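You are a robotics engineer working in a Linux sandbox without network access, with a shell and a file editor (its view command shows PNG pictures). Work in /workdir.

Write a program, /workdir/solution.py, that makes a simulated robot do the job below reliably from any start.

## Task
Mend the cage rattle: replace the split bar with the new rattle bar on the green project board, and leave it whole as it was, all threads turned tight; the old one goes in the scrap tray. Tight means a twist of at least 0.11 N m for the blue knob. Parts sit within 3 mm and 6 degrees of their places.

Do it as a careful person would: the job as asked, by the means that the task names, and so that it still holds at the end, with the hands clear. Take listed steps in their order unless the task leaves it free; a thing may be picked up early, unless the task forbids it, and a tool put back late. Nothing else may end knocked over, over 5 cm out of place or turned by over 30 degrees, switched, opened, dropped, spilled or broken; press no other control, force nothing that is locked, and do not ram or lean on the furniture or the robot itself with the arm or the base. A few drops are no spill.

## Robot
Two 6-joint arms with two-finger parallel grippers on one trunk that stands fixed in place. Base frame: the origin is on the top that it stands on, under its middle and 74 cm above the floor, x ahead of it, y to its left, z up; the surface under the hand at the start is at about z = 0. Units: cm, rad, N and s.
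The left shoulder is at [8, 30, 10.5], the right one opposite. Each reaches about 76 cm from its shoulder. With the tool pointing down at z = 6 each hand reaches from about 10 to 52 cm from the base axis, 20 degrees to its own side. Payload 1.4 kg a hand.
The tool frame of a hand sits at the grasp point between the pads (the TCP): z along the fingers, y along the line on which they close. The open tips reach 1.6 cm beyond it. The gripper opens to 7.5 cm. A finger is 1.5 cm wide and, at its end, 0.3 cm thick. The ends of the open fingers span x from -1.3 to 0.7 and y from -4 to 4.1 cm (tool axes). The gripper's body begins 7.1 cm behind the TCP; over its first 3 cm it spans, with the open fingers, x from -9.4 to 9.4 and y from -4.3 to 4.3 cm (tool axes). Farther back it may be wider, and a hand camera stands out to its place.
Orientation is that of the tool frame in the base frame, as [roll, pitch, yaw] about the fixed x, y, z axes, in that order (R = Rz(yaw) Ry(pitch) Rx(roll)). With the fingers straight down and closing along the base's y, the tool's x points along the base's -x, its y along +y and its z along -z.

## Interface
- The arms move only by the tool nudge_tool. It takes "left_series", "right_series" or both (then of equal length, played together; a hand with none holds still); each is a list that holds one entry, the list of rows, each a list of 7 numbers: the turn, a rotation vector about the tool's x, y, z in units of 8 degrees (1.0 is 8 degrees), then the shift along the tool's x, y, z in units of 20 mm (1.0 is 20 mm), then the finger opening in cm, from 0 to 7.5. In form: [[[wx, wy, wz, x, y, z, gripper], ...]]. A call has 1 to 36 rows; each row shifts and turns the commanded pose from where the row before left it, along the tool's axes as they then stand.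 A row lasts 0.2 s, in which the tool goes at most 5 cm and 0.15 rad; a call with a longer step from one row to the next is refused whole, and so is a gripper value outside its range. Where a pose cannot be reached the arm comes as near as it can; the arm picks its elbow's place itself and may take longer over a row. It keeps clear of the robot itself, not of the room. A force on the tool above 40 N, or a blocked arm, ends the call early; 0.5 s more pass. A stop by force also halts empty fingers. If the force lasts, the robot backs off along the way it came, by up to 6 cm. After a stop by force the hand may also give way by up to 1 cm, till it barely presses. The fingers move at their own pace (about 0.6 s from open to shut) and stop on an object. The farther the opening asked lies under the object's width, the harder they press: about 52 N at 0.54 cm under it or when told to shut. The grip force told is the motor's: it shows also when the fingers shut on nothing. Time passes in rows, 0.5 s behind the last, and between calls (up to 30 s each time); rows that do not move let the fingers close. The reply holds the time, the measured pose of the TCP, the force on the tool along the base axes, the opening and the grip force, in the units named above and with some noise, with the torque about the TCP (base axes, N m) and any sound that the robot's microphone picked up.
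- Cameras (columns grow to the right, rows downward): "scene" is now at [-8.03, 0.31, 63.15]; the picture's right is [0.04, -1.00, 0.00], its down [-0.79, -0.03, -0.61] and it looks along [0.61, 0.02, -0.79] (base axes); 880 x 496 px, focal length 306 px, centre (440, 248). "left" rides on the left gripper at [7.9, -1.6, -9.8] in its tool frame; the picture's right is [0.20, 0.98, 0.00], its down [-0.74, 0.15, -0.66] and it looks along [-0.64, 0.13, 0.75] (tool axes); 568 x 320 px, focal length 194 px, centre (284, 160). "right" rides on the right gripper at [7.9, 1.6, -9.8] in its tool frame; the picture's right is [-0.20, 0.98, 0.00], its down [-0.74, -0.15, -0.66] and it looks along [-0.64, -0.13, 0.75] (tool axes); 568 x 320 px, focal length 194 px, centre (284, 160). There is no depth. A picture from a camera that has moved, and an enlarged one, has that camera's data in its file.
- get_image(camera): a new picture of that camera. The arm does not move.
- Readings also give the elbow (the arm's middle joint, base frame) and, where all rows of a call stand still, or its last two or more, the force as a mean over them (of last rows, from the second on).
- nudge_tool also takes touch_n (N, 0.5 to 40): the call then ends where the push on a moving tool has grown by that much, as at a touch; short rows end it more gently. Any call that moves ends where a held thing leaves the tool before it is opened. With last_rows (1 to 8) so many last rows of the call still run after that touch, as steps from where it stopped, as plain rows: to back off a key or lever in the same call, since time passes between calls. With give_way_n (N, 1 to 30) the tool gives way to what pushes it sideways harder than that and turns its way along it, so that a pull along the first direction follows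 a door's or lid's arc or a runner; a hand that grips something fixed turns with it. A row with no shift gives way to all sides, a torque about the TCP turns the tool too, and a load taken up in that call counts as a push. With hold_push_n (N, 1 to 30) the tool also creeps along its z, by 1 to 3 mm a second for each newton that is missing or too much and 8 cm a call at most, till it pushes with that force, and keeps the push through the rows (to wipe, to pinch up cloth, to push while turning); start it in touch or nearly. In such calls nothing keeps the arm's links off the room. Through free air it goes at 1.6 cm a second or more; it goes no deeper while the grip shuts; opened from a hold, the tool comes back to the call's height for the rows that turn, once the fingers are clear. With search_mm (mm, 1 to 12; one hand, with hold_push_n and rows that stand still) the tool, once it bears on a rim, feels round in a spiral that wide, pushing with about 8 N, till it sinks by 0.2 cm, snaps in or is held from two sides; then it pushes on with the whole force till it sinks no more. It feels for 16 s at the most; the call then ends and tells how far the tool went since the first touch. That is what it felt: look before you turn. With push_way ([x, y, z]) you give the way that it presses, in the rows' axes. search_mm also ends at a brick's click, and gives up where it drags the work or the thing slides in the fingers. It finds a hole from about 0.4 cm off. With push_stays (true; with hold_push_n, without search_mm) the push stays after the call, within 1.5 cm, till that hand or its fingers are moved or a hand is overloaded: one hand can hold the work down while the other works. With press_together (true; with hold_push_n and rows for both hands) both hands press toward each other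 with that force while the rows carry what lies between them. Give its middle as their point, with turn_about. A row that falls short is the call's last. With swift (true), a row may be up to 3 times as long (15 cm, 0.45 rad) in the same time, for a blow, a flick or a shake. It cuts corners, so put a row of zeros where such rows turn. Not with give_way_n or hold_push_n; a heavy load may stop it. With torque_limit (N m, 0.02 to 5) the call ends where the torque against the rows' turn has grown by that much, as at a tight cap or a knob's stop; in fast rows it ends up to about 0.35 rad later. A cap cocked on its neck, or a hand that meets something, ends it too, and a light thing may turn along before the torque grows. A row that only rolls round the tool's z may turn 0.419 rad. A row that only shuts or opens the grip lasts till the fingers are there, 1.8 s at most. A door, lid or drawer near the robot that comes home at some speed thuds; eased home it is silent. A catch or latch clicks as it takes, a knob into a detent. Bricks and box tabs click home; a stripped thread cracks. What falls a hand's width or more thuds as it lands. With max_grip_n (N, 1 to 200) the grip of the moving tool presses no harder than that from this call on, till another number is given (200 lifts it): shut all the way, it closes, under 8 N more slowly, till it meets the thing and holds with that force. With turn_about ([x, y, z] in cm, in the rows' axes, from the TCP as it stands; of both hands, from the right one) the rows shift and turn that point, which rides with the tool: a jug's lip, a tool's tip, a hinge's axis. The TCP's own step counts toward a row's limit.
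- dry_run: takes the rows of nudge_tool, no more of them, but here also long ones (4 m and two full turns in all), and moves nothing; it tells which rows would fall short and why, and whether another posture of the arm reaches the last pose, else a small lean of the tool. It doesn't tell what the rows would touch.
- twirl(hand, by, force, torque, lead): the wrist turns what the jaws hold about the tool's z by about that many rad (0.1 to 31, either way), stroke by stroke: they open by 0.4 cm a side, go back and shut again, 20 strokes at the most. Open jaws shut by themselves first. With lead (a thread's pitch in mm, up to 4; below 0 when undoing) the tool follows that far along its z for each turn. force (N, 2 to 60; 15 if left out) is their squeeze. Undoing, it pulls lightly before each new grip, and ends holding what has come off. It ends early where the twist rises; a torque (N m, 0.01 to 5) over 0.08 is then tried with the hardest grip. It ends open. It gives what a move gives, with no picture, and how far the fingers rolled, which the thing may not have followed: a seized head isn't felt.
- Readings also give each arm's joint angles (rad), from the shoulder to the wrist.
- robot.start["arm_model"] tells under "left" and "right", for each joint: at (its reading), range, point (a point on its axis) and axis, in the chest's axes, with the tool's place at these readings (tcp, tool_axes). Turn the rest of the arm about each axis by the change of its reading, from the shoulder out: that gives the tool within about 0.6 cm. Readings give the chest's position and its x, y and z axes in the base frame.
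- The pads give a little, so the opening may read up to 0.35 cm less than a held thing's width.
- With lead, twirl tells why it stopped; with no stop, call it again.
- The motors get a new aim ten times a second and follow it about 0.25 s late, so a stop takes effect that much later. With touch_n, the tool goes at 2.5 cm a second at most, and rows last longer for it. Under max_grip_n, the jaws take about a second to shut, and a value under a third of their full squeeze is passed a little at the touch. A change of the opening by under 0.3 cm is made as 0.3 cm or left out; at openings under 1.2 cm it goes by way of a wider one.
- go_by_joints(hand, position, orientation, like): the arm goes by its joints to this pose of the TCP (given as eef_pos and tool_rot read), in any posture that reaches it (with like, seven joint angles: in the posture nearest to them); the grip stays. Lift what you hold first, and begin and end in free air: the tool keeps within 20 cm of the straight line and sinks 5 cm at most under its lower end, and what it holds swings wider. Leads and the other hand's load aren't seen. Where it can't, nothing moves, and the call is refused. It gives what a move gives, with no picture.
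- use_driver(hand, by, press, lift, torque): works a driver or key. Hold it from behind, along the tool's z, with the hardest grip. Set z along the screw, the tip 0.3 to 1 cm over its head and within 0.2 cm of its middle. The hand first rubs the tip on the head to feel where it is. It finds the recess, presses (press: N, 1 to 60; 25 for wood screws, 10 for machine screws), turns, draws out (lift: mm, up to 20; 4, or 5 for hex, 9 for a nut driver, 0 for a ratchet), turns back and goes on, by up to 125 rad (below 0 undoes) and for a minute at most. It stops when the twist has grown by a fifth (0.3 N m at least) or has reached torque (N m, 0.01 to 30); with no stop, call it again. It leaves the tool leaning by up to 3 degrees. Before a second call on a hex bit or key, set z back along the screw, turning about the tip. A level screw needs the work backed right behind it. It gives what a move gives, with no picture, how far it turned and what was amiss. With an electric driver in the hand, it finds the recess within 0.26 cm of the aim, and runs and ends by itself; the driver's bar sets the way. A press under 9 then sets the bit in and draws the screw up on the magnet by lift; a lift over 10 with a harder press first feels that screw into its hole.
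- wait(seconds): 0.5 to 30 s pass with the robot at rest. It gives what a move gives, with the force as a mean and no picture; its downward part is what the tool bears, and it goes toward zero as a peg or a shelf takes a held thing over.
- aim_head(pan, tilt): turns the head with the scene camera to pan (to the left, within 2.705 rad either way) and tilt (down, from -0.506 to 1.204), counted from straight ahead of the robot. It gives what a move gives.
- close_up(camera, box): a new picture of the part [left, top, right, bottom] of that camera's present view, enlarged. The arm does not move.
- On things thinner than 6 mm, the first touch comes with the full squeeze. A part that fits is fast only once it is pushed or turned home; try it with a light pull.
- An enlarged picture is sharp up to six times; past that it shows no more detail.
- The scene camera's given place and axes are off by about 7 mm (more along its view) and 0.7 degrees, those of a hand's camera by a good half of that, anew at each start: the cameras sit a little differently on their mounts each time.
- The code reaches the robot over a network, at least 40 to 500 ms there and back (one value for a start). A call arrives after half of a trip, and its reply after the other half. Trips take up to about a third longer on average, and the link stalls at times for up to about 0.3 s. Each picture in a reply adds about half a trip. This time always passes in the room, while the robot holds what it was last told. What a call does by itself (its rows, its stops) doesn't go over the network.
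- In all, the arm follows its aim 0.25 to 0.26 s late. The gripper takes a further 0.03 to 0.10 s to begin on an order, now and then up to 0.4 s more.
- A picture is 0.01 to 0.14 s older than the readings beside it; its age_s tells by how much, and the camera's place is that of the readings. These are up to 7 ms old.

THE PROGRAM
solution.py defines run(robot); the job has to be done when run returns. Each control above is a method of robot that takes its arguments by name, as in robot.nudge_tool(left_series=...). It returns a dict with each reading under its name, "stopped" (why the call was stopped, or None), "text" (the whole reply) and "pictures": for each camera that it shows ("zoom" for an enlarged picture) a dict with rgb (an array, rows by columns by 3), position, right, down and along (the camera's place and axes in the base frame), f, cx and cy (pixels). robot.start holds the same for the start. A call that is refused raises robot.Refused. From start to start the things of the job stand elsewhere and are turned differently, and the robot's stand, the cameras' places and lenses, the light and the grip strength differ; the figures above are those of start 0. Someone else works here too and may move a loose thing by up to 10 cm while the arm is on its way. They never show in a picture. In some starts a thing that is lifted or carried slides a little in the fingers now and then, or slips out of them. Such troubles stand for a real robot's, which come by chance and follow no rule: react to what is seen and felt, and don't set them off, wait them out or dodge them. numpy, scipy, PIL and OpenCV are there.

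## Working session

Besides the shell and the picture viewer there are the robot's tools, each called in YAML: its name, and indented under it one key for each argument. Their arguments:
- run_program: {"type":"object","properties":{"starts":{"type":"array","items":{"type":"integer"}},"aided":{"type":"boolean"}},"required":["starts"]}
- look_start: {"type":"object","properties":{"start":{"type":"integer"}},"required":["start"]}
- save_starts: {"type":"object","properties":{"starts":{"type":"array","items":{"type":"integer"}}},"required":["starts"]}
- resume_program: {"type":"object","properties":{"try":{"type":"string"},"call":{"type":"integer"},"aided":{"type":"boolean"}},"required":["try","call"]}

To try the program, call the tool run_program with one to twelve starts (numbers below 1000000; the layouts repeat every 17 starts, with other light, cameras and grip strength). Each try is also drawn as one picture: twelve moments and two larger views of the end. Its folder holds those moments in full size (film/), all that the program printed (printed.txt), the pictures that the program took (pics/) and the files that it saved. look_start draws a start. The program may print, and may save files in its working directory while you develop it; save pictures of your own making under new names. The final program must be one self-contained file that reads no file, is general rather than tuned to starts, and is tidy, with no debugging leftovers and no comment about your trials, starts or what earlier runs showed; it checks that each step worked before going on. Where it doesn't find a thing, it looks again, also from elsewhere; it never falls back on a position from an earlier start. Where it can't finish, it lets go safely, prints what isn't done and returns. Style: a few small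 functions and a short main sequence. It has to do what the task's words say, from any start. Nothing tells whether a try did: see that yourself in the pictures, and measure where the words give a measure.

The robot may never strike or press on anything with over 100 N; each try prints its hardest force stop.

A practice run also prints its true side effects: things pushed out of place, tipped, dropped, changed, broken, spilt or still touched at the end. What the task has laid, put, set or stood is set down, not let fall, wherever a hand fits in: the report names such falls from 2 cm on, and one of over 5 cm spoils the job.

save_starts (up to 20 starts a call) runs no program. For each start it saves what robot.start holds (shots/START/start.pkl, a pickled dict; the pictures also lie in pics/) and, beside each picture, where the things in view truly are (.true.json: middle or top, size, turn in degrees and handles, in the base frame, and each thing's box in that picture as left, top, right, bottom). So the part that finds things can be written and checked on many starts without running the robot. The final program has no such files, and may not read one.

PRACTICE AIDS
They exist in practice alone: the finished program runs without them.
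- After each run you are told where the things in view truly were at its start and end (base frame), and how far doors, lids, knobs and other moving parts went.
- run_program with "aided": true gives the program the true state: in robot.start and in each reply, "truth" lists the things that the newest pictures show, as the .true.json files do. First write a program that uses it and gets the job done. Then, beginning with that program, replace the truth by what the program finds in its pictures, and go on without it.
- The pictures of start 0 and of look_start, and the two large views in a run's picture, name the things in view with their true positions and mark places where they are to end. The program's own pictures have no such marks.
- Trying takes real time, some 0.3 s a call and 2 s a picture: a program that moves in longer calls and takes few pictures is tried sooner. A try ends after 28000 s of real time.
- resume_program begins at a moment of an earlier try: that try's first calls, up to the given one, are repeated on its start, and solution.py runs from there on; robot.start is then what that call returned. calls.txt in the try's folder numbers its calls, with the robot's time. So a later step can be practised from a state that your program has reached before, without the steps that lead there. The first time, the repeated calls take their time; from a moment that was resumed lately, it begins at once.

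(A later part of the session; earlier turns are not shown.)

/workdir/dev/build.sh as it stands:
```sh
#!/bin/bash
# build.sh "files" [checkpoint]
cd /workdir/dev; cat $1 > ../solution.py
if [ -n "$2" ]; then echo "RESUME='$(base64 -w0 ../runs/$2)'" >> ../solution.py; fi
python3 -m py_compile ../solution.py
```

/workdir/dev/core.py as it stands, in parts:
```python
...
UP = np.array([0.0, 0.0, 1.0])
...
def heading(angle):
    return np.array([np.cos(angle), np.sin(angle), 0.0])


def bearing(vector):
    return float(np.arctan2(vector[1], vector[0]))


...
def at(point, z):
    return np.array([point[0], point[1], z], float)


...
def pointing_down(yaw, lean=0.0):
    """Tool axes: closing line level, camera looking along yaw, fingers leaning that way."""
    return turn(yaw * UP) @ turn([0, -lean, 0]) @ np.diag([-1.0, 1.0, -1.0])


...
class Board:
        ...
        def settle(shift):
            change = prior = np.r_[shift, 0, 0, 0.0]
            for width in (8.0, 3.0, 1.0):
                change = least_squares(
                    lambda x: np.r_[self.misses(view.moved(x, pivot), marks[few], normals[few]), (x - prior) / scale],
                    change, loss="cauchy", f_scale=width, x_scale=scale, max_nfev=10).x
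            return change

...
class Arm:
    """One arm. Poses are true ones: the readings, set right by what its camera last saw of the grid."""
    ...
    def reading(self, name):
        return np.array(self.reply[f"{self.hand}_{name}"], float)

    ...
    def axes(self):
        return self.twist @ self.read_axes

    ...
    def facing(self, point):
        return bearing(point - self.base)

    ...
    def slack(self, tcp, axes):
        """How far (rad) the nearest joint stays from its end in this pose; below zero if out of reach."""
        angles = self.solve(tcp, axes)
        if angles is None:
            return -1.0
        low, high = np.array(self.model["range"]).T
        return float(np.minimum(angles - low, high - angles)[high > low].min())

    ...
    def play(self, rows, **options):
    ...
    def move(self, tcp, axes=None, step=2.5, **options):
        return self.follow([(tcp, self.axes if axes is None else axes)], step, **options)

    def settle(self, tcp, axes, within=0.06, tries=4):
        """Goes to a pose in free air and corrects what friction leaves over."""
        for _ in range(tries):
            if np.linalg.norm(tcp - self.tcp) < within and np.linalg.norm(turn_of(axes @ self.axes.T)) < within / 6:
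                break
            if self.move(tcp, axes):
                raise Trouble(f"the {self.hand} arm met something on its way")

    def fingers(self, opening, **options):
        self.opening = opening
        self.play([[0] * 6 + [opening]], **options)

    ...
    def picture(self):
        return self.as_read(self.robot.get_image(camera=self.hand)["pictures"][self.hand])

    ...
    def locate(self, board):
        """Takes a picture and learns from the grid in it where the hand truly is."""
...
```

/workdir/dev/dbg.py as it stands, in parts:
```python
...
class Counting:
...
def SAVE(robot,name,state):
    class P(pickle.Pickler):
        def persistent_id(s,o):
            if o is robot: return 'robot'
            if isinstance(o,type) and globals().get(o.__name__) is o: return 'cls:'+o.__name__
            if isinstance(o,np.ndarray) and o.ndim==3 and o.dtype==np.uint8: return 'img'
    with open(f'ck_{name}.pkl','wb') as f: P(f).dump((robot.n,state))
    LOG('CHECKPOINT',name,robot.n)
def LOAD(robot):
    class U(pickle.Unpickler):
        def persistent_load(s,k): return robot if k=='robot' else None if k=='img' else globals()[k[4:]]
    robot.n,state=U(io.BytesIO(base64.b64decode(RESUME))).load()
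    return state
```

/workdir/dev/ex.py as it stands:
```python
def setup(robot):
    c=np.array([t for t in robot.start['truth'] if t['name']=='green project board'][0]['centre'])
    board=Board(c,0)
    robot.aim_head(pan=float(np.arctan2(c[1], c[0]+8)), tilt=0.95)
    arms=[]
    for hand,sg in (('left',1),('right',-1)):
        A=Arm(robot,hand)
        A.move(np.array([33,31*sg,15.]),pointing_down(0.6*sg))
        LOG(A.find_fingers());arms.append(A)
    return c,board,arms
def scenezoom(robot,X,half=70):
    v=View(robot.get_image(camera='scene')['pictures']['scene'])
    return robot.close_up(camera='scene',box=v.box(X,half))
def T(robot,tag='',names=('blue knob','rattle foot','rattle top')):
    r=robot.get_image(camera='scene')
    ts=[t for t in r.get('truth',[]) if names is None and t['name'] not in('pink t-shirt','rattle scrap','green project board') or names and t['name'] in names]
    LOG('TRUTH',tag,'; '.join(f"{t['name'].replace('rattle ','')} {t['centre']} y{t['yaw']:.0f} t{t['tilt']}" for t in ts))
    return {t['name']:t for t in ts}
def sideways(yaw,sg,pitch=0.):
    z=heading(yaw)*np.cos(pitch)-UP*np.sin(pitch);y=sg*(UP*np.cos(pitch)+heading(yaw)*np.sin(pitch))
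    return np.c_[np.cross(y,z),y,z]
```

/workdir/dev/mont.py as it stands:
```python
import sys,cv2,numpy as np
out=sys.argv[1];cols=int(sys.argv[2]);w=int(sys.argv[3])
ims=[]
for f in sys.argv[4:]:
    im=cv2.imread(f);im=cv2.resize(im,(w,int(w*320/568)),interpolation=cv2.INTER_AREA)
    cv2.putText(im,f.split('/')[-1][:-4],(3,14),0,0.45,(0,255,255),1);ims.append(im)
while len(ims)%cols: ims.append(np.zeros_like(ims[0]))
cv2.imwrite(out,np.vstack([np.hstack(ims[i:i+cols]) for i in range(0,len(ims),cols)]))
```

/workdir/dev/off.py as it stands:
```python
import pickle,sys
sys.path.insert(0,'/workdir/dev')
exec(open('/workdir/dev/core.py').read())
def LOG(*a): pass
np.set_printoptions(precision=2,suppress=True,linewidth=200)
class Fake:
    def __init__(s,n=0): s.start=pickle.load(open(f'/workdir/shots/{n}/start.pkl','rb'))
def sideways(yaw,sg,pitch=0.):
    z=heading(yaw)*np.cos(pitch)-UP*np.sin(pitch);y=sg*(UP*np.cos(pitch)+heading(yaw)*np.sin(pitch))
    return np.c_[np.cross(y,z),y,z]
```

```bash
cd /workdir/runs/016_start0; cut -c1-330 log.txt; ls pics; python3 ../../dev/mont.py m.png 3 568 $(ls pics/*right.png pics/*zoom.png | sort)
```

```text
r t 13.5 p [24.62 -9.49 15.38] yaw -21 z [0.28 0.81] F [3.  0.4 1. ] M [-0.07  0.01  0.02] w 3.6 0.1   
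      lag [-12.06   1.71   0.     1.41 -39.62 -53.6   -1.08] miss [-0.17 -0.08 -0.62]
  register [-0.89 -0.38 -0.02] [-0.88  0.27  0.77] 1323 0.93
r t 15.4 p [25.89 -6.16  9.95] yaw -41 z [0.31 0.94] F [ 1.5 -1.   0.3] M [-0.06 -0.01 -0.07] w 3.6 0.0   
      lag [-14.86 -28.92   0.    14.34 -47.14 -33.38  -4.56] miss [ 0.16  0.39 -1.05]
  register [ 0.18 -0.15 -0.71] [-1.21  2.04 -0.23] 1245 0.93
r t 16.6 p [26.62 -4.69 10.18] yaw -23 z [0.31 0.95] F [-0.9 -1.9  2.5] M [-0.04  0.01  0.06] w 3.6 0.1   ['right hand out of reach, approached as far as the arm can: row 2 (row 2: joint 4 at its end (1 is at the shoulder); short by 0.9 cm and 0.052 rad)']
      lag [ 27.33 109.94   0.    -3.8  -84.14  39.98 -18.26] miss [ 0.12 -0.52  2.02]
r t 17.6 p [26.59 -4.36  9.54] yaw -26 z [0.31 0.95] F [-0.6 -0.7  2.3] M [-0.02  0.1   0.04] w 3.6 0.1   ['right hand out of reach, approached as far as the arm can: row 2 (row 2: joint 4 at its end (1 is at the shoulder); short by 1.2 cm and 0.0 rad)']
      lag [ 11.88  73.97   0.    -3.45 -60.18  21.27 -37.84] miss [ 0.09 -0.19  1.38]
r t 18.6 p [26.62 -4.2   8.71] yaw -18 z [0.31 0.95] F [-0.8 -1.   2.1] M [-0.01  0.05  0.03] w 3.6 0.0   
      lag [  4.17  48.12   0.    -0.93 -60.54   9.84  -8.76] miss [ 0.12 -0.03  0.55]
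r t 19.6 p [26.67 -4.23  8.68] yaw -17 z [0.31 0.94] F [ 2.   1.3 -3. ] M [-0.01 -0.07  0.  ] w 3.6 0.1   ['right hand out of reach, approached as far as the arm can: row 2 (row 2: joint 4 at its end (1 is at the shoulder); short by 0.7 cm and 0.0 rad)']
      lag [  4.79  46.75   0.     4.33 -57.68   5.2   14.84] miss [ 0.17 -0.06  0.52]
  register [0.11 0.2  1.1 ] [ 1.84 -3.24  0.34] 1179 0.91
r t 20.9 p [26.4  -4.19  8.08] yaw -16 z [0.31 0.95] F [ 0.2  1.1 -2.1] M [ 0.06 -0.02 -0.06] w 3.6 0.0   
      lag [  3.39   5.77   0.     0.61   5.57 -10.56  -4.3 ] miss [-0.09 -0.02 -0.08]
r t 21.9 p [26.49 -4.18  7.97] yaw -17 z [0.3  0.95] F [-1.3 -0.8  2.3] M [-0.04  0.06 -0.03] w 3.6 0.0   
      lag [  4.43  -0.42   0.    -0.95 -18.03  -7.51  18.43] miss [-0.   -0.01 -0.19]
r t 22.9 p [26.42 -4.21  8.18] yaw -17 z [0.31 0.94] F [0.7 0.  0.4] M [0.   0.03 0.03] w 3.6 0.1   
      lag [ 2.49  1.75  0.   -2.99 -9.45  4.87 13.13] miss [-0.07 -0.04  0.02]
  register [ 0.05 -0.03  0.02] [ 0.06 -0.08 -0.01] 1218 0.92
r t 25.0 p [27.23 -1.86  8.24] yaw -15 z [0.31 0.95] F [-0.1 -1.3  0. ] M [ 0.04 -0.1   0.02] w 3.6 0.0   
      lag [ 1.7   4.93  0.   -8.82 20.97  5.97 12.4 ] miss [-0.03 -0.06  0.09]
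  register [ 0.   -0.01  0.02] [ 0.03 -0.24  0.01] 1153 0.93
TRUTH in red ring [28.5, 2.0, 3.0] y90 t0; yellow ring [28.5, 2.0, 4.5] y90 t0; bar [29.3, 4.6, 4.8] y90 t0; bar [26.3, 3.6, 4.8] y90 t0; bar [26.3, 0.4, 4.8] y90 t0; bar [29.3, -0.6, 4.8] y90 t0; bar [28.5, 15.0, 4.4] y90 t0; top [28.5, 2.0, 8.7] y90 t0; blue knob [28.5, 2.0, 11.1] y90 t0; split bar [31.2, 2.0, 4.8] y90 t0; foo
r t 26.3 p [27.34 -1.77  8.63] yaw -8 z [0.32 0.95] F [ 0.5  0.1 -1.8] M [ 0.18 -0.09  0.02] w 1.36 51.6 {'max_grip_n': 50}  
TRUTH shut red ring [28.5, 2.0, 3.1] y90 t2; yellow ring [28.5, 2.0, 4.6] y90 t2; bar [29.3, 4.6, 4.8] y90 t2; bar [26.3, 3.6, 4.9] y90 t2; bar [26.3, 0.4, 5.0] y90 t2; bar [29.3, -0.6, 5.0] y90 t2; bar [28.5, 15.0, 4.4] y90 t0; top [28.6, 2.1, 8.8] y90 t2; blue knob [28.6, 2.2, 11.3] y90 t2; split bar [31.2, 2.0, 4.9] y90 t2; f
  register [ 0.06  0.   -0.05] [ 0.05  0.4  -0.01] 1256 0.87
CHECKPOINT pinch 34
014_left.json
014_left.png
016_right.json
016_right.png
018_right.json
018_right.png
024_right.json
024_right.png
029_right.json
029_right.png
030_scene.json
030_scene.png
031_zoom.json
031_zoom.png
033_right.json
033_right.png
034_scene.json
034_scene.png
036_scene.json
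036_scene.png
037_right.json
037_right.png
038_scene.json
038_scene.png
039_zoom.json
039_zoom.png
```

View /workdir/runs/016_start0/m.png

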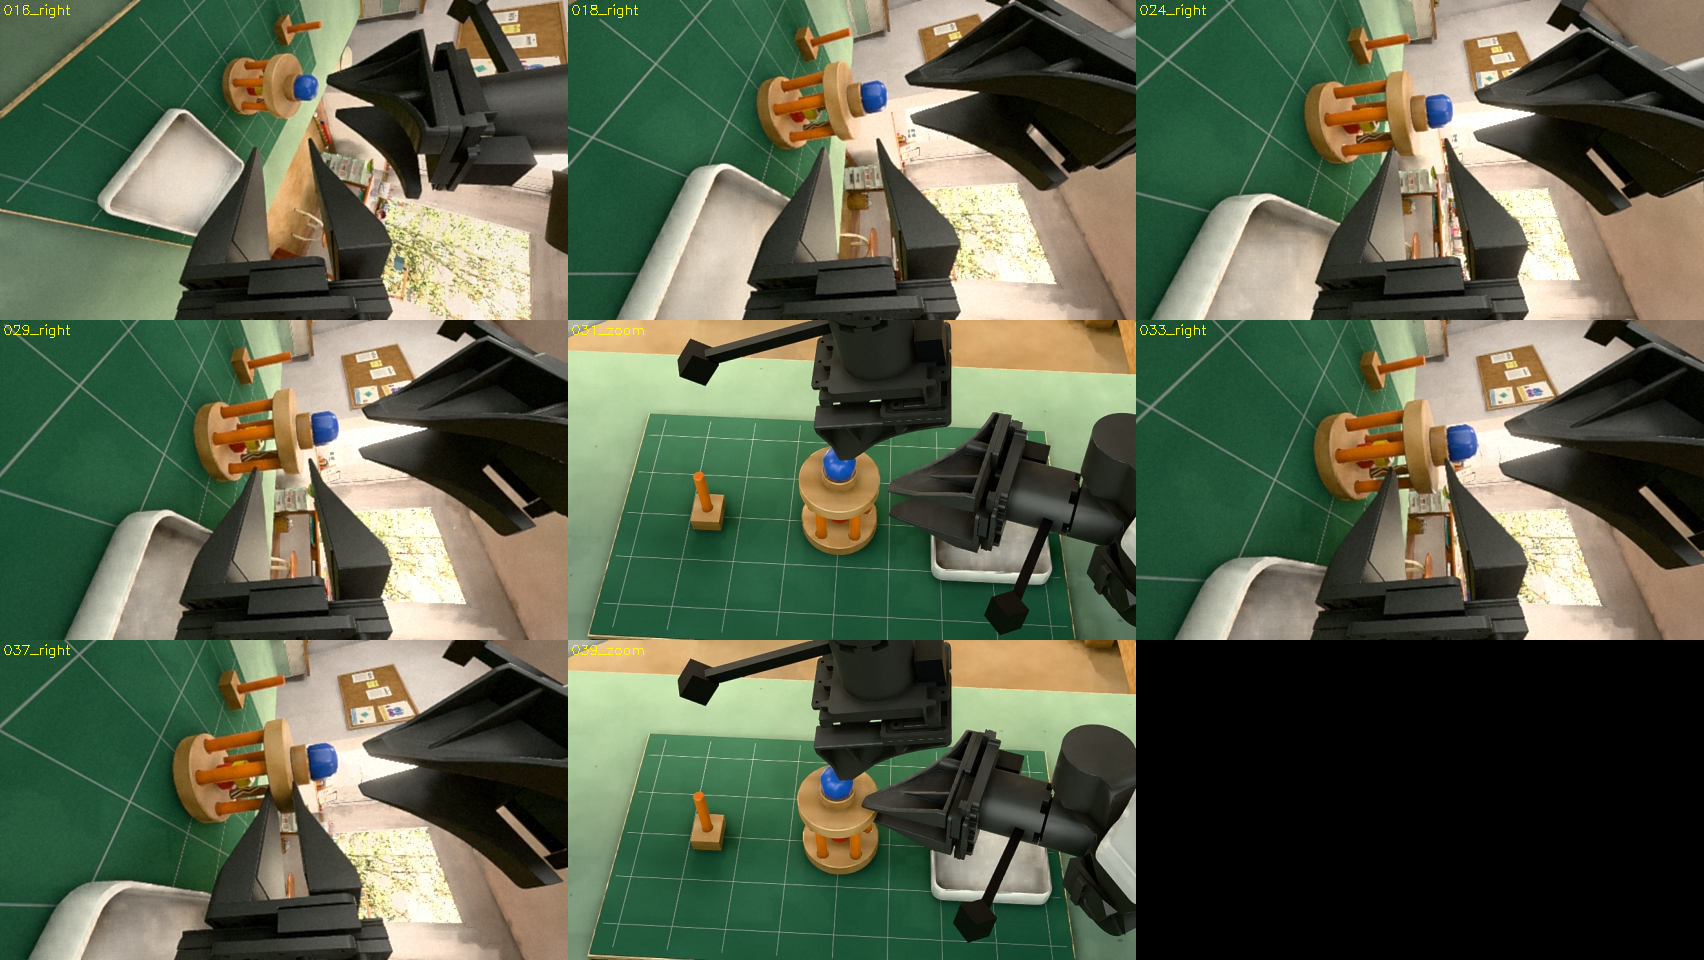

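```bash
cd /workdir; cat > dev/e14.py <<'E'
def run(robot):
    robot=Counting(robot)
    c,board,L,R=LOAD(robot)
    R.play([[0]*7]*8,hold_push_n=20,push_way=[float(x) for x in R.axes.T@-UP],push_stays=True)
    k=np.array(T(robot,'pushed')['blue knob']['centre'])
    a=L.facing(c);lean=0.2
    for stroke in range(4):
        ax=pointing_down(a+0.5,lean);p=at(k,11.9)-0.2*heading(a+0.5)
        L.opening=4.5
        L.move(p+[0,0,0.3],ax)
        if not stroke: L.locate(board)
        L.settle(p,ax,0.1,3)
        L.fingers(0,max_grip_n=50)
        T(robot,'shut')
        for i in range(6):
            n=4
            w=L.axes.T@UP*-0.17/n/np.radians(8);about=[float(x) for x in L.axes.T@(at(k,11)-L.tcp)]
            L.play([[*w,0,0,0,0]]*n+[[0]*7]*6,turn_about=about)
            T(robot,'Mz %.2f Fz %.0f yaw %.1f | R F %s M %s'%(L.reading('moment')[2],L.reading('contact_force')[2],np.degrees(bearing(L.axes[:,1])),np.array(L.reply['right_contact_force']),np.array(L.reply['right_moment'])))
        L.fingers(4.5);k=np.array(T(robot,'open')['blue knob']['centre'])
    T(robot,'end',None)
E
dev/build.sh "core.py dbg.py ex.py e14.py" 016_start0/ck_pinch.pkl
```

```text
(no output)
```

resume_program:
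  try: "runs/016_start0"
  call: 34
  aided: true

```text
start 0: the program ran to its end; ended at 125 s after 83 calls; force stops 0; side effects: rattle bar4 is still touched; rattle top is still touched; picture: runs/017_start0/film.png
truly, at the start (base frame, cm): rattle bar middle [26.3, 3.6, 4.8], turned 90.0 degrees; rattle bar middle [26.3, 0.4, 4.8], turned 90.0 degrees; rattle bar middle [28.5, 15.0, 4.4], turned 90.0 degrees; rattle top middle [28.5, 2.0, 8.7], turned 90.0 degrees; blue knob middle [28.5, 2.0, 11.1], turned 90.0 degrees; rattle scrap top [28.5, -12.5, 1.2], turned 90.0 degrees; scrap tray middle [28.5, -12.5, 1.9], turned 90.0 degrees; rattle foot middle [28.5, 2.0, 5.7], turned 90.0 degrees; green project board middle [28.5, 2.0, 1.2], turned 90.0 degrees; pink t-shirt middle [13.9, 50.7, 3.2], its own corners (two of the hem, then the upper outer ends) [[24.1, 53.4, 0.2], [15.2, 54.9, 0.1], [6.6, 57.9, 0.3], [17.7, 41.4, 0.1]], the middle of its top edge [4.3, 47.3, 0.9], 23% lying open
truly, at the end (base frame, cm): red rattle ring middle [30.2, 0.6, 2.9], turned -20.0 degrees; yellow rattle ring middle [30.2, 0.6, 4.4], turned -20.0 degrees; rattle bar middle [32.7, -0.2, 4.6], turned 29.0 degrees; rattle bar middle [31.7, 2.7, 4.6], turned 14.0 degrees; rattle bar middle [28.8, 2.6, 4.6], turned 24.0 degrees; rattle bar middle [27.9, -0.2, 4.7], turned 5.0 degrees; rattle bar middle [28.6, 15.0, 4.3], turned 90.0 degrees; rattle top middle [30.3, 0.6, 8.6], turned 21.0 degrees; blue knob middle [30.3, 0.6, 11.0], turned -93.0 degrees; split bar middle [30.3, -1.9, 4.6], turned 19.0 degrees; rattle scrap top [28.6, -12.5, 1.1], turned 90.0 degrees; rattle foot middle [30.3, 0.6, 5.7], turned -19.0 degrees; green project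 board middle [28.6, 2.0, 1.2], turned 90.0 degrees; scrap tray middle [28.6, -12.5, 1.8], turned 90.0 degrees
```

```bash
cd /workdir/runs/017_start0; grep -v "^l t\|lag" log.txt | cut -c1-230; grep -i "sound\|crack\|stop" log.txt | cut -c1-400
```

```text
r t 28.1 p [27.39 -1.75  7.85] yaw -39 z [0.3  0.95] F [ 0.9 -6.  23.7] M [-0.04  0.66 -0.12] w 1.36 51.9 {'hold_push_n': 20, 'push_stays': True}  ['right hand out of reach, approached as far as the arm can: row 3 (row 3: joint 4 
TRUTH pushed top [28.6, 2.2, 8.6] y91 t2; blue knob [28.6, 2.2, 11.1] y88 t2; foot [28.5, 2.1, 5.7] y88 t2
  register [-0.33  0.19 -0.21] [-0.04  0.23 -1.96] 1926 0.85
TRUTH shut top [28.5, 2.3, 8.6] y91 t1; blue knob [28.5, 2.3, 11.1] y90 t1; foot [28.4, 2.2, 5.7] y86 t1
TRUTH Mz 0.06 Fz -0 yaw 58.3 | R F [ 1.7 -0.1 16.8] M [ 0.22  0.45 -0.01] top [28.5, 2.3, 8.6] y91 t1; blue knob [28.5, 2.3, 11.1] y81 t1; foot [28.4, 2.2, 5.7] y85 t1
TRUTH Mz 0.09 Fz -1 yaw 48.5 | R F [ 1.4 -0.8 16.3] M [0.22 0.42 0.05] top [28.5, 2.3, 8.6] y91 t1; blue knob [28.5, 2.3, 11.1] y71 t1; foot [28.4, 2.3, 5.7] y85 t1
TRUTH Mz 0.08 Fz -1 yaw 39.0 | R F [ 3.1  0.3 16.4] M [0.25 0.4  0.  ] top [28.5, 2.3, 8.6] y91 t1; blue knob [28.6, 2.3, 11.1] y62 t1; foot [28.5, 2.3, 5.7] y85 t1
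TRUTH Mz 0.08 Fz -1 yaw 29.0 | R F [ 2.8 -0.3 16.5] M [ 0.24  0.49 -0.02] top [28.5, 2.4, 8.6] y91 t1; blue knob [28.6, 2.3, 11.1] y52 t1; foot [28.5, 2.3, 5.7] y85 t1
TRUTH Mz 0.14 Fz -1 yaw 19.3 | R F [ 1.8 -0.1 17.1] M [ 0.22  0.43 -0.03] top [28.5, 2.4, 8.6] y91 t1; blue knob [28.6, 2.3, 11.1] y42 t1; foot [28.5, 2.3, 5.7] y85 t1
TRUTH Mz 0.08 Fz -0 yaw 9.6 | R F [ 1.8  0.1 17.3] M [ 0.24  0.39 -0.01] top [28.5, 2.4, 8.6] y91 t1; blue knob [28.6, 2.3, 11.1] y32 t1; foot [28.5, 2.3, 5.7] y85 t1
TRUTH open top [28.5, 2.4, 8.6] y91 t1; blue knob [28.5, 2.3, 11.1] y33 t1; foot [28.5, 2.3, 5.7] y85 t1
TRUTH shut top [28.5, 2.4, 8.6] y91 t1; blue knob [28.5, 2.3, 11.0] y33 t1; foot [28.5, 2.3, 5.7] y85 t1
TRUTH Mz 0.06 Fz 4 yaw 58.4 | R F [ 2.3  0.3 16.6] M [ 0.17  0.38 -0.01] top [28.5, 2.4, 8.6] y91 t1; blue knob [28.5, 2.3, 11.0] y25 t1; foot [28.5, 2.3, 5.7] y85 t1
TRUTH Mz 0.07 Fz 3 yaw 48.7 | R F [ 1.7  0.2 16.3] M [ 0.17  0.34 -0.03] top [28.5, 2.4, 8.6] y91 t1; blue knob [28.6, 2.3, 11.0] y15 t1; foot [28.5, 2.3, 5.7] y85 t1
TRUTH Mz 0.06 Fz 0 yaw 38.6 | R F [ 1.6 -0.7 19.8] M [0.14 0.42 0.02] top [28.5, 2.4, 8.6] y91 t1; blue knob [28.5, 2.3, 11.0] y14 t1; foot [28.5, 2.3, 5.7] y85 t1
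TRUTH Mz 0.28 Fz 1 yaw 30.6 | R F [ 2.4  3.1 17.7] M [ 0.25  0.44 -0.05] top [28.5, 2.5, 8.6] y91 t1; blue knob [28.5, 2.4, 11.0] y9 t0; foot [28.5, 2.4, 5.7] y83 t0
TRUTH Mz 0.21 Fz 0 yaw 20.1 | R F [ 1.5  2.  18.6] M [ 0.02  0.4  -0.09] top [28.8, 2.5, 8.6] y90 t0; blue knob [28.8, 2.5, 11.0] y0 t0; foot [28.8, 2.5, 5.7] y73 t0
TRUTH Mz 0.43 Fz -0 yaw 11.6 | R F [ 3.   4.4 18.1] M [ 0.08  0.45 -0.18] top [29.0, 2.5, 8.6] y89 t0; blue knob [29.0, 2.4, 11.0] y-8 t0; foot [29.0, 2.4, 5.7] y65 t0
TRUTH open top [29.0, 2.4, 8.6] y89 t0; blue knob [28.9, 2.4, 11.0] y-8 t0; foot [28.9, 2.4, 5.6] y66 t0
TRUTH shut top [29.0, 2.4, 8.6] y89 t0; blue knob [28.9, 2.4, 11.0] y-8 t0; foot [28.9, 2.4, 5.6] y66 t0
TRUTH Mz 0.30 Fz 0 yaw 60.0 | R F [ 3.1  2.1 18.1] M [ 0.06  0.46 -0.1 ] top [29.0, 2.4, 8.6] y89 t0; blue knob [29.0, 2.4, 11.0] y-8 t0; foot [28.9, 2.4, 5.6] y66 t0
TRUTH Mz 0.50 Fz 1 yaw 51.8 | R F [ 1.6  2.5 17.8] M [ 0.13  0.4  -0.24] top [29.1, 2.4, 8.6] y88 t0; blue knob [29.1, 2.4, 11.0] y-14 t0; foot [29.0, 2.4, 5.6] y60 t0
TRUTH Mz 0.80 Fz 4 yaw 43.8 | R F [ 1.9  2.3 21.1] M [-0.03  0.58 -0.32] top [29.3, 2.4, 8.6] y84 t0; blue knob [29.2, 2.4, 11.1] y-20 t0; foot [29.2, 2.4, 5.7] y53 t0
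TRUTH Mz 0.75 Fz 0 yaw 33.6 | R F [ 1.4  0.1 21.3] M [-0.03  0.59 -0.32] top [29.5, 2.3, 8.6] y76 t0; blue knob [29.4, 2.3, 11.1] y-30 t0; foot [29.4, 2.3, 5.7] y44 t0
TRUTH Mz 0.70 Fz -1 yaw 23.8 | R F [ 0.  -1.6 20.3] M [-0.01  0.52 -0.39] top [29.5, 2.1, 8.6] y69 t0; blue knob [29.5, 2.1, 11.0] y-40 t0; foot [29.5, 2.1, 5.6] y34 t0
TRUTH Mz 0.71 Fz 0 yaw 14.0 | R F [-1.6 -1.  21.4] M [-0.05  0.55 -0.41] top [29.5, 2.0, 8.6] y61 t0; blue knob [29.5, 1.9, 11.0] y-49 t0; foot [29.5, 1.9, 5.6] y25 t0
TRUTH open top [29.6, 1.9, 8.6] y61 t0; blue knob [29.5, 1.9, 11.0] y-49 t0; foot [29.5, 1.9, 5.6] y25 t0
TRUTH shut top [29.6, 1.9, 8.6] y61 t0; blue knob [29.5, 1.9, 11.0] y-47 t0; foot [29.5, 1.9, 5.6] y26 t0
TRUTH Mz 0.59 Fz 1 yaw 61.5 | R F [ 0.9 -0.5 19.7] M [-0.03  0.56 -0.3 ] top [29.7, 1.9, 8.6] y60 t0; blue knob [29.6, 1.9, 11.0] y-49 t0; foot [29.6, 1.9, 5.6] y25 t0
TRUTH Mz 0.82 Fz 2 yaw 52.7 | R F [-0.5 -0.5 21.5] M [-0.15  0.63 -0.38] top [30.0, 1.8, 8.6] y54 t0; blue knob [29.9, 1.8, 11.1] y-57 t0; foot [29.9, 1.8, 5.7] y17 t0
TRUTH Mz 0.81 Fz -2 yaw 43.3 | R F [-1.  -0.6 21.8] M [-0.27  0.7  -0.48] top [30.2, 1.5, 8.6] y46 t0; blue knob [30.2, 1.5, 11.0] y-66 t0; foot [30.2, 1.5, 5.6] y8 t0
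TRUTH Mz 0.83 Fz 0 yaw 33.3 | R F [-1.3  0.5 21.6] M [-0.2   0.68 -0.46] top [30.3, 1.3, 8.6] y38 t0; blue knob [30.3, 1.2, 11.0] y-75 t0; foot [30.3, 1.2, 5.6] y-1 t0
TRUTH Mz 0.78 Fz 0 yaw 23.1 | R F [-1.9  2.3 20.6] M [-0.11  0.63 -0.44] top [30.3, 1.0, 8.6] y29 t0; blue knob [30.2, 0.9, 11.0] y-85 t0; foot [30.2, 0.9, 5.6] y-11 t0
TRUTH Mz 0.86 Fz -2 yaw 13.7 | R F [-4.1  1.1 22.6] M [-0.23  0.72 -0.51] top [30.2, 0.7, 8.6] y21 t0; blue knob [30.1, 0.6, 11.0] y-94 t0; foot [30.1, 0.6, 5.6] y-20 t0
TRUTH open top [30.3, 0.6, 8.6] y21 t0; blue knob [30.3, 0.6, 11.0] y-93 t0; foot [30.3, 0.6, 5.7] y-20 t0
TRUTH end red ring [30.2, 0.6, 2.9] y-20 t0; bar [32.7, -0.2, 4.6] y29 t18; bar [31.7, 2.6, 4.6] y14 t18; bar [28.8, 2.6, 4.6] y24 t17; bar [27.9, -0.2, 4.7] y5 t17; bar [28.6, 15.0, 4.3] y90 t0; top [30.3, 0.6, 8.6] y21 t0; blue 
```

```bash
cd /workdir; cat > dev/t8.py <<'E'
exec(open('/workdir/dev/off.py').read())
r=Fake()
A=Arm(r,'left')
for d in (28,33,36,40,43,47,51,55):
    c=A.base+d*heading(-0.8)
    print(d)
    for lean in (0,0.1,0.2,0.3,0.4,0.5,0.6):
        print('   ',lean,np.array([A.slack(at(c,12.6),pointing_down(-0.8+np.radians(y),lean)) for y in range(-105,106,15)]))
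E
python3 dev/t8.py
cat > dev/e15.py <<'E'
def run(robot):
    robot=Counting(robot)
    c,board,L,R=LOAD(robot)
    L.lag=np.zeros(7);R.lag=np.zeros(7)
    yaw=np.radians(72);ax=sideways(yaw,1,0.65)
    tip=at(c,3.2)-2.8*heading(yaw);p=tip-1.6*ax[:,2]
    R.opening=0
    R.move(p-6*ax[:,2]+3*UP,ax,rest=2);R.locate(board)
    R.settle(p-2*ax[:,2],ax,0.1);R.locate(board)
    R.settle(p,ax,0.1);R.locate(board)
    R.play([[0]*7]*10,hold_push_n=25,push_way=[float(x) for x in R.axes.T@-UP],push_stays=True)
    R.locate(board)
    k=np.array(T(robot,'pushed')['blue knob']['centre'])
    scenezoom(robot,at(c,6),120)
    SAVE(robot,'press',(c,board,L,R))
    a=L.facing(c);lean=0.2
    for stroke in range(2):
        ax=pointing_down(a+0.5,lean);p=at(k,11.9)-0.2*heading(a+0.5)
        L.opening=4.5
        L.move(p+[0,0,0.3],ax)
        if not stroke: L.locate(board)
        L.settle(p,ax,0.1,3)
        L.fingers(0,max_grip_n=50)
        T(robot,'shut')
        for i in range(6):
            n=4
            w=L.axes.T@UP*-0.17/n/np.radians(8);about=[float(x) for x in L.axes.T@(at(k,11)-L.tcp)]
            L.play([[*w,0,0,0,0]]*n+[[0]*7]*6,turn_about=about)
            T(robot,'Mz %.2f Fz %.0f yaw %.1f | R F %s M %s'%(L.reading('moment')[2],L.reading('contact_force')[2],np.degrees(bearing(L.axes[:,1])),np.array(L.reply['right_contact_force']),np.array(L.reply['right_moment'])))
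        L.fingers(4.5);k=np.array(T(robot,'open')['blue knob']['centre'])
    T(robot,'end',None);R.picture()
E
dev/build.sh "core.py dbg.py ex.py e15.py" 011_start0/ck_above.pkl
```

```text
28
    0 [0.22 0.22 0.21 0.21 0.2  0.2  0.2  0.2  0.2  0.2  0.2  0.21 0.21 0.22 0.22]
    0.1 [0.19 0.21 0.24 0.26 0.27 0.29 0.3  0.3  0.3  0.29 0.27 0.26 0.24 0.21 0.19]
    0.2 [0.15 0.2  0.25 0.3  0.34 0.37 0.39 0.4  0.39 0.37 0.34 0.3  0.25 0.2  0.15]
    0.3 [0.11 0.19 0.27 0.34 0.41 0.46 0.49 0.5  0.49 0.46 0.41 0.34 0.27 0.19 0.11]
    0.4 [0.06 0.16 0.28 0.38 0.48 0.55 0.59 0.61 0.59 0.55 0.48 0.38 0.28 0.16 0.06]
    0.5 [0.   0.13 0.28 0.42 0.54 0.64 0.69 0.71 0.69 0.64 0.54 0.42 0.28 0.13 0.  ]
    0.6 [-0.06  0.09  0.27  0.45  0.61  0.72  0.8   0.82  0.8   0.72  0.61  0.45  0.27  0.09 -0.06]
33
    0 [0.2  0.19 0.18 0.16 0.15 0.14 0.14 0.13 0.14 0.14 0.15 0.16 0.18 0.19 0.2 ]
    0.1 [0.16 0.18 0.21 0.22 0.24 0.25 0.26 0.26 0.26 0.25 0.24 0.22 0.21 0.18 0.16]
    0.2 [0.12 0.18 0.23 0.28 0.32 0.35 0.37 0.38 0.37 0.35 0.32 0.28 0.23 0.18 0.12]
    0.3 [0.08 0.16 0.25 0.33 0.4  0.46 0.49 0.5  0.49 0.46 0.4  0.33 0.25 0.16 0.08]
    0.4 [0.02 0.14 0.26 0.38 0.48 0.56 0.61 0.62 0.61 0.56 0.48 0.38 0.26 0.14 0.02]
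    0.5 [-0.04  0.11  0.27  0.43  0.56  0.66  0.73  0.75  0.73  0.66  0.56  0.43  0.27  0.11 -0.04]
    0.6 [-0.1   0.08  0.28  0.48  0.65  0.77  0.85  0.87  0.85  0.77  0.65  0.48  0.28  0.08 -0.1 ]
36
    0 [0.17 0.15 0.13 0.12 0.1  0.08 0.07 0.07 0.07 0.08 0.1  0.12 0.13 0.15 0.17]
    0.1 [0.13 0.15 0.17 0.18 0.19 0.2  0.21 0.21 0.21 0.2  0.19 0.18 0.17 0.15 0.13]
    0.2 [0.09 0.14 0.19 0.24 0.29 0.32 0.34 0.35 0.34 0.32 0.29 0.25 0.19 0.14 0.09]
    0.3 [0.04 0.13 0.22 0.3  0.38 0.43 0.47 0.48 0.47 0.43 0.38 0.31 0.22 0.13 0.04]
    0.4 [-0.02  0.11  0.24  0.36  0.47  0.55  0.6   0.61  0.6   0.55  0.47  0.36  0.24  0.11 -0.02]
    0.5 [-0.08  0.08  0.25  0.42  0.56  0.66  0.73  0.75  0.73  0.66  0.56  0.42  0.25  0.08 -0.08]
    0.6 [-0.15  0.05  0.26  0.47  0.65  0.78  0.86  0.88  0.86  0.78  0.65  0.47  0.26  0.05 -0.15]
40
    0 [ 0.1   0.08  0.04  0.01 -0.02 -0.05 -0.07 -0.07 -0.07 -0.05 -0.02  0.01  0.04  0.08  0.1 ]
    0.1 [0.06 0.07 0.08 0.09 0.1  0.11 0.11 0.11 0.11 0.11 0.1  0.09 0.08 0.07 0.06]
    0.2 [0.01 0.06 0.12 0.17 0.21 0.25 0.27 0.28 0.27 0.25 0.21 0.17 0.12 0.06 0.01]
    0.3 [-0.05  0.05  0.15  0.24  0.32  0.38  0.42  0.43  0.42  0.38  0.32  0.24  0.15  0.05 -0.05]
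    0.4 [-0.11  0.03  0.18  0.31  0.43  0.51  0.56  0.58  0.56  0.51  0.43  0.31  0.18  0.03 -0.11]
    0.5 [-0.18  0.01  0.2   0.38  0.53  0.64  0.71  0.73  0.71  0.64  0.53  0.38  0.2   0.01 -0.18]
    0.6 [-0.27 -0.03  0.22  0.44  0.63  0.77  0.85  0.88  0.85  0.77  0.63  0.44  0.22 -0.03 -0.27]
43
    0 [ 0.02 -0.02 -0.07 -0.14 -0.23 -1.   -1.   -1.   -1.   -1.   -0.22 -0.13 -0.07 -0.02  0.02]
    0.1 [-0.03 -0.02 -0.02 -0.02 -0.02 -0.02 -0.03 -0.03 -0.03 -0.02 -0.02 -0.02 -0.02 -0.02 -0.03]
    0.2 [-0.09 -0.03  0.03  0.08  0.12  0.16  0.18  0.19  0.18  0.16  0.12  0.08  0.03 -0.03 -0.09]
    0.3 [-0.16 -0.05  0.07  0.17  0.25  0.32  0.36  0.37  0.36  0.32  0.25  0.17  0.07 -0.05 -0.16]
    0.4 [-0.24 -0.06  0.1   0.25  0.37  0.46  0.52  0.54  0.52  0.46  0.37  0.25  0.1  -0.06 -0.24]
    0.5 [-0.34 -0.09  0.13  0.33  0.49  0.6   0.68  0.7   0.68  0.6   0.49  0.33  0.13 -0.09 -0.34]
    0.6 [-0.48 -0.12  0.16  0.4   0.6   0.75  0.83  0.86  0.83  0.75  0.6   0.4   0.16 -0.12 -0.48]
47
    0 [-0.2 -1.  -1.  -1.  -1.  -1.  -1.  -1.  -1.  -1.  -1.  -1.  -1.  -1.  -0.2]
    0.1 [-1. -1. -1. -1. -1. -1. -1. -1. -1. -1. -1. -1. -1. -1. -1.]
    0.2 [-1. -1. -1. -1. -1. -1. -1. -1. -1. -1. -1. -1. -1. -1. -1.]
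    0.3 [-1.   -1.   -1.   -0.04  0.08  0.16  0.21  0.23  0.21  0.16  0.08 -0.04 -1.   -1.   -1.  ]
    0.4 [-1.   -1.   -0.12  0.1   0.25  0.36  0.42  0.44  0.42  0.36  0.25  0.1  -0.11 -1.   -1.  ]
    0.5 [-1.   -1.   -0.05  0.21  0.4   0.53  0.61  0.63  0.61  0.53  0.4   0.21 -0.05 -1.   -1.  ]
    0.6 [-1.   -1.    0.    0.31  0.53  0.69  0.78  0.81  0.78  0.69  0.53  0.31  0.01 -1.   -1.  ]
51
    0 [-1. -1. -1. -1. -1. -1. -1. -1. -1. -1. -1. -1. -1. -1. -1.]
    0.1 [-1. -1. -1. -1. -1. -1. -1. -1. -1. -1. -1. -1. -1. -1. -1.]
    0.2 [-1. -1. -1. -1. -1. -1. -1. -1. -1. -1. -1. -1. -1. -1. -1.]
    0.3 [-1. -1. -1. -1. -1. -1. -1. -1. -1. -1. -1. -1. -1. -1. -1.]
    0.4 [-1.   -1.   -1.   -1.   -1.    0.09  0.22  0.25  0.22  0.09 -1.   -1.   -1.   -1.   -1.  ]
    0.5 [-1.   -1.   -1.   -1.    0.21  0.39  0.49  0.52  0.49  0.39  0.22 -1.   -1.   -1.   -1.  ]
    0.6 [-1.   -1.   -1.    0.09  0.41  0.59  0.69  0.73  0.69  0.59  0.41  0.1  -1.   -1.   -1.  ]
55
    0 [-1. -1. -1. -1. -1. -1. -1. -1. -1. -1. -1. -1. -1. -1. -1.]
    0.1 [-1. -1. -1. -1. -1. -1. -1. -1. -1. -1. -1. -1. -1. -1. -1.]
    0.2 [-1. -1. -1. -1. -1. -1. -1. -1. -1. -1. -1. -1. -1. -1. -1.]
    0.3 [-1. -1. -1. -1. -1. -1. -1. -1. -1. -1. -1. -1. -1. -1. -1.]
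    0.4 [-1. -1. -1. -1. -1. -1. -1. -1. -1. -1. -1. -1. -1. -1. -1.]
    0.5 [-1. -1. -1. -1. -1. -1. -1. -1. -1. -1. -1. -1. -1. -1. -1.]
    0.6 [-1.   -1.   -1.   -1.   -1.    0.4   0.54  0.58  0.54  0.4  -1.   -1.   -1.   -1.   -1.  ]
```

resume_program:
  try: "runs/011_start0"
  call: 11
  aided: true

```text
start 0: the program ran to its end; ended at 74 s after 57 calls; force stops 0; side effects: rattle foot is still touched; rattle bar3 is still touched; rattle bar4 is still touched; rattle scrap is still touched; picture: runs/018_start0/film.png
truly, at the start (base frame, cm): rattle bar middle [26.3, 3.6, 4.8], turned 90.0 degrees; rattle bar middle [26.3, 0.4, 4.8], turned 90.0 degrees; rattle bar middle [28.5, 15.0, 4.4], turned 90.0 degrees; rattle top middle [28.5, 2.0, 8.7], turned 90.0 degrees; blue knob middle [28.5, 2.0, 11.1], turned 90.0 degrees; rattle scrap top [28.5, -12.5, 1.2], turned 90.0 degrees; scrap tray middle [28.5, -12.5, 1.9], turned 90.0 degrees; rattle foot middle [28.5, 2.0, 5.7], turned 90.0 degrees; green project board middle [28.5, 2.0, 1.2], turned 90.0 degrees; pink t-shirt middle [13.9, 50.7, 3.2], its own corners (two of the hem, then the upper outer ends) [[24.1, 53.4, 0.2], [15.2, 54.9, 0.1], [6.6, 57.9, 0.3], [17.7, 41.4, 0.1]], the middle of its top edge [4.3, 47.3, 0.9], 23% lying open
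truly, at the end (base frame, cm): red rattle ring middle [29.9, 3.2, 2.9], turned 81.0 degrees; yellow rattle ring middle [29.9, 3.2, 4.4], turned 81.0 degrees; rattle bar middle [31.3, 5.7, 4.7], turned 81.0 degrees; rattle bar middle [28.1, 5.2, 4.7], turned 81.0 degrees; rattle bar middle [27.6, 2.0, 4.7], turned 65.0 degrees; rattle bar middle [30.5, 0.6, 4.7], turned 76.0 degrees; rattle bar middle [28.6, 15.2, 4.3], turned 90.0 degrees; rattle top middle [30.1, 3.3, 8.6], turned 81.0 degrees; blue knob middle [30.0, 3.2, 11.0], turned 8.0 degrees; split bar middle [32.7, 2.8, 4.7], turned 81.0 degrees; rattle scrap top [29.3, -11.7, 1.1], turned 90.0 degrees; green project board middle [28.6, 2.2, 1.2], turned 90.0 degrees; rattle foot middle [30.0, 3.2, 5.6], turned 81.0 degrees; scrap tray middle [29.3, -11.7, 1.8], turned 90.0 degrees
```

```bash
cd /workdir/runs/018_start0; grep -v "^l t" log.txt | cut -c1-230; python3 ../../dev/mont.py m.png 3 568 $(ls pics/*right.png pics/*zoom.png | sort)
```

```text
r t 14.1 p [26.01 -6.22 10.71] yaw -19 z [0.26 0.74] F [2.3 0.9 1.8] M [-0.09  0.   -0.05] w 0.0 40.2   
      lag [-12.23  -3.61   0.     4.47  -3.39 -44.05 -15.73] miss [ 0.24  0.2  -0.09]
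  register [-0.35 -0.2   0.3 ] [ 0.32 -0.58  0.36] 1372 0.94
r t 15.9 p [26.55 -3.4   5.18] yaw -21 z [0.24 0.75] F [-0.1 -0.7  0.5] M [0.   0.01 0.03] w 0.0 40.2   
      lag [ -0.79  -0.17   0.     1.   -19.41   8.55 -11.62] miss [-0.2  -0.01 -0.2 ]
r t 17.0 p [27.18 -3.11  5.78] yaw -19 z [0.26 0.76] F [-2.  -1.4 -0.4] M [-0.05  0.03 -0.06] w 0.0 40.3   
      lag [ -0.15  -8.31   0.     4.06   6.81  -7.88 -35.04] miss [0.43 0.28 0.4 ]
r t 18.0 p [26.94 -3.22  5.58] yaw -18 z [0.25 0.76] F [ 2.7  0.6 -0.3] M [ 0.06  0.04 -0.01] w 0.0 40.0   
      lag [ -0.8   -4.35   0.     1.23  31.9   12.33 -17.2 ] miss [0.19 0.17 0.2 ]
r t 19.1 p [26.8  -3.34  5.49] yaw -18 z [0.25 0.76] F [ 2.1  1.  -1.7] M [0.08 0.01 0.  ] w 0.0 39.8   
      lag [ -3.19  -0.07   0.    -0.81  17.24   7.29 -12.67] miss [0.05 0.05 0.11]
  register [ 0.14 -0.03 -0.02] [ 0.12 -0.06 -0.16] 1293 0.95
r t 20.3 p [27.   -1.95  4.03] yaw -18 z [0.24 0.75] F [-2.5 -2.3 -0.3] M [0.02 0.02 0.08] w 0.0 40.4   
      lag [ -1.3    5.61   0.    -2.66 -27.16   8.49  12.29] miss [-0.24 -0.07 -0.14]
r t 21.3 p [27.48 -1.73  4.42] yaw -18 z [0.25 0.76] F [0.2 0.3 1.8] M [-0.08  0.02 -0.03] w 0.0 40.5   
      lag [ -1.74   3.35   0.    -0.9    1.9  -11.73   5.54] miss [0.24 0.15 0.25]
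r t 22.3 p [27.38 -1.79  4.33] yaw -18 z [0.25 0.76] F [-1.   0.1 -1. ] M [ 0.02 -0.03 -0.04] w 0.0 39.8   
      lag [ -1.7    3.91   0.     1.54  16.22 -11.75 -10.7 ] miss [0.14 0.09 0.16]
r t 23.3 p [27.19 -1.85  4.15] yaw -18 z [0.25 0.76] F [ 1.5  0.3 -0.4] M [-0.02 -0.02 -0.09] w 0.0 40.4   
      lag [ -2.92   3.39   0.     0.23  16.88 -10.71 -10.36] miss [-0.05  0.03 -0.02]
  register [-0.08  0.04  0.01] [-0.26 -0.06  0.07] 1397 0.91
r t 26.1 p [27.32 -0.34  2.45] yaw -13 z [0.22 0.84] F [ -5.5 -11.3  21.5] M [-0.54 -0.56 -0.65] w 0.0 40.3 {'hold_push_n': 25, 'push_stays': True}  
  register [0.15 0.02 0.76] [ 1.04 -0.84  0.22] 1261 0.95
TRUTH pushed top [28.7, 2.4, 8.6] y94 t0; blue knob [28.7, 2.4, 11.0] y94 t0; foot [28.7, 2.4, 5.6] y94 t0
CHECKPOINT press 28
      lag [  1.67 -12.01  -0.     8.82 -19.06  23.85  53.89] miss [-0.02  0.15 -0.14]
  register [-0.39  0.13 -0.16] [-0.17  0.22 -2.43] 1716 0.85
      lag [ -0.1    2.81  -0.     0.36 -14.4   10.9    2.3 ] miss [-0.06 -0.07  0.08]
      lag [  2.07   3.4   -0.     0.2   -9.09   9.94 -24.69] miss [ 0.04  0.02 -0.05]
TRUTH shut top [28.9, 2.8, 8.6] y100 t0; blue knob [28.9, 2.8, 11.0] y99 t0; foot [28.9, 2.8, 5.6] y100 t0
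TRUTH Mz 0.27 Fz 3 yaw 60.2 | R F [ -8.5 -11.   26.1] M [-0.82 -0.76 -0.62] top [29.0, 2.9, 8.6] y99 t0; blue knob [29.0, 2.8, 11.0] y92 t0; foot [29.0, 2.8, 5.6] y99 t0
TRUTH Mz 0.33 Fz -0 yaw 50.9 | R F [-6.7 -9.2 24.3] M [-0.75 -0.74 -0.41] top [29.2, 3.0, 8.6] y96 t0; blue knob [29.2, 2.9, 11.0] y83 t0; foot [29.2, 2.9, 5.6] y97 t0
TRUTH Mz 0.43 Fz 1 yaw 41.7 | R F [-5.1 -7.8 23.1] M [-0.61 -0.6  -0.3 ] top [29.3, 3.0, 8.6] y94 t0; blue knob [29.2, 3.0, 11.0] y73 t0; foot [29.2, 3.0, 5.6] y95 t0
TRUTH Mz 0.48 Fz 1 yaw 32.4 | R F [-5.  -7.4 22.7] M [-0.55 -0.68 -0.33] top [29.3, 3.0, 8.6] y93 t0; blue knob [29.3, 2.9, 11.0] y64 t0; foot [29.3, 3.0, 5.6] y94 t0
TRUTH Mz 0.57 Fz 0 yaw 23.2 | R F [-5.3 -8.  22.7] M [-0.51 -0.68 -0.36] top [29.4, 3.0, 8.6] y91 t0; blue knob [29.4, 2.9, 11.0] y55 t0; foot [29.4, 2.9, 5.6] y92 t0
TRUTH Mz 0.61 Fz 1 yaw 13.5 | R F [-4.3 -8.1 23. ] M [-0.51 -0.64 -0.42] top [29.5, 3.0, 8.6] y89 t0; blue knob [29.5, 3.0, 11.0] y46 t0; foot [29.5, 3.0, 5.6] y91 t0
TRUTH open top [29.5, 3.0, 8.6] y90 t0; blue knob [29.5, 3.0, 11.0] y47 t0; foot [29.5, 3.0, 5.6] y91 t0
      lag [-0.09  1.35 -0.   -3.02 11.04 26.8  24.12] miss [-0.12 -0.08 -0.03]
      lag [  3.96  -4.28  -0.     4.9  -13.08  16.98   0.84] miss [ 0.02 -0.01  0.02]
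TRUTH shut top [29.5, 3.1, 8.6] y92 t0; blue knob [29.5, 3.0, 11.0] y50 t0; foot [29.5, 3.0, 5.6] y91 t0
TRUTH Mz 0.44 Fz -0 yaw 62.6 | R F [-2.  -3.3 20.1] M [-0.41 -0.55 -0.18] top [29.6, 3.1, 8.6] y90 t0; blue knob [29.5, 3.1, 11.0] y44 t0; foot [29.5, 3.1, 5.6] y90 t0
TRUTH Mz 0.49 Fz 0 yaw 53.1 | R F [-3.8 -4.4 20.1] M [-0.4  -0.55 -0.28] top [29.8, 3.2, 8.6] y85 t0; blue knob [29.7, 3.1, 11.0] y35 t0; foot [29.7, 3.1, 5.6] y85 t0
TRUTH Mz 0.61 Fz 0 yaw 43.9 | R F [-3.8 -4.4 21. ] M [-0.37 -0.6  -0.39] top [29.9, 3.2, 8.6] y83 t0; blue knob [29.8, 3.2, 11.0] y26 t0; foot [29.8, 3.2, 5.6] y83 t0
TRUTH Mz 0.77 Fz -1 yaw 34.8 | R F [-4.2 -5.2 21. ] M [-0.35 -0.69 -0.45] top [29.9, 3.2, 8.6] y82 t0; blue knob [29.9, 3.2, 11.0] y17 t0; foot [29.9, 3.2, 5.6] y83 t0
TRUTH Mz 0.84 Fz -0 yaw 25.8 | R F [-4.  -4.7 19.7] M [-0.34 -0.65 -0.57] top [30.0, 3.3, 8.6] y81 t0; blue knob [29.9, 3.2, 11.0] y8 t0; foot [29.9, 3.2, 5.6] y82 t0
TRUTH Mz 0.59 Fz 1 yaw 14.6 | R F [-4.4 -4.5 20.5] M [-0.36 -0.62 -0.42] top [30.1, 3.3, 8.6] y80 t0; blue knob [30.0, 3.2, 11.0] y7 t0; foot [30.0, 3.2, 5.6] y81 t0
TRUTH open top [30.1, 3.3, 8.6] y81 t0; blue knob [30.0, 3.2, 11.0] y8 t0; foot [30.0, 3.2, 5.6] y81 t0
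TRUTH end red ring [29.9, 3.2, 2.9] y81 t0; yellow ring [29.9, 3.2, 4.4] y81 t0; bar [31.3, 5.7, 4.7] y81 t0; bar [28.1, 5.2, 4.7] y81 t0; bar [27.6, 2.0, 4.7] y65 t1; bar [30.5, 0.6, 4.7] y76 t1; bar [28.6, 15.2, 4.3] y90 t0; top
```

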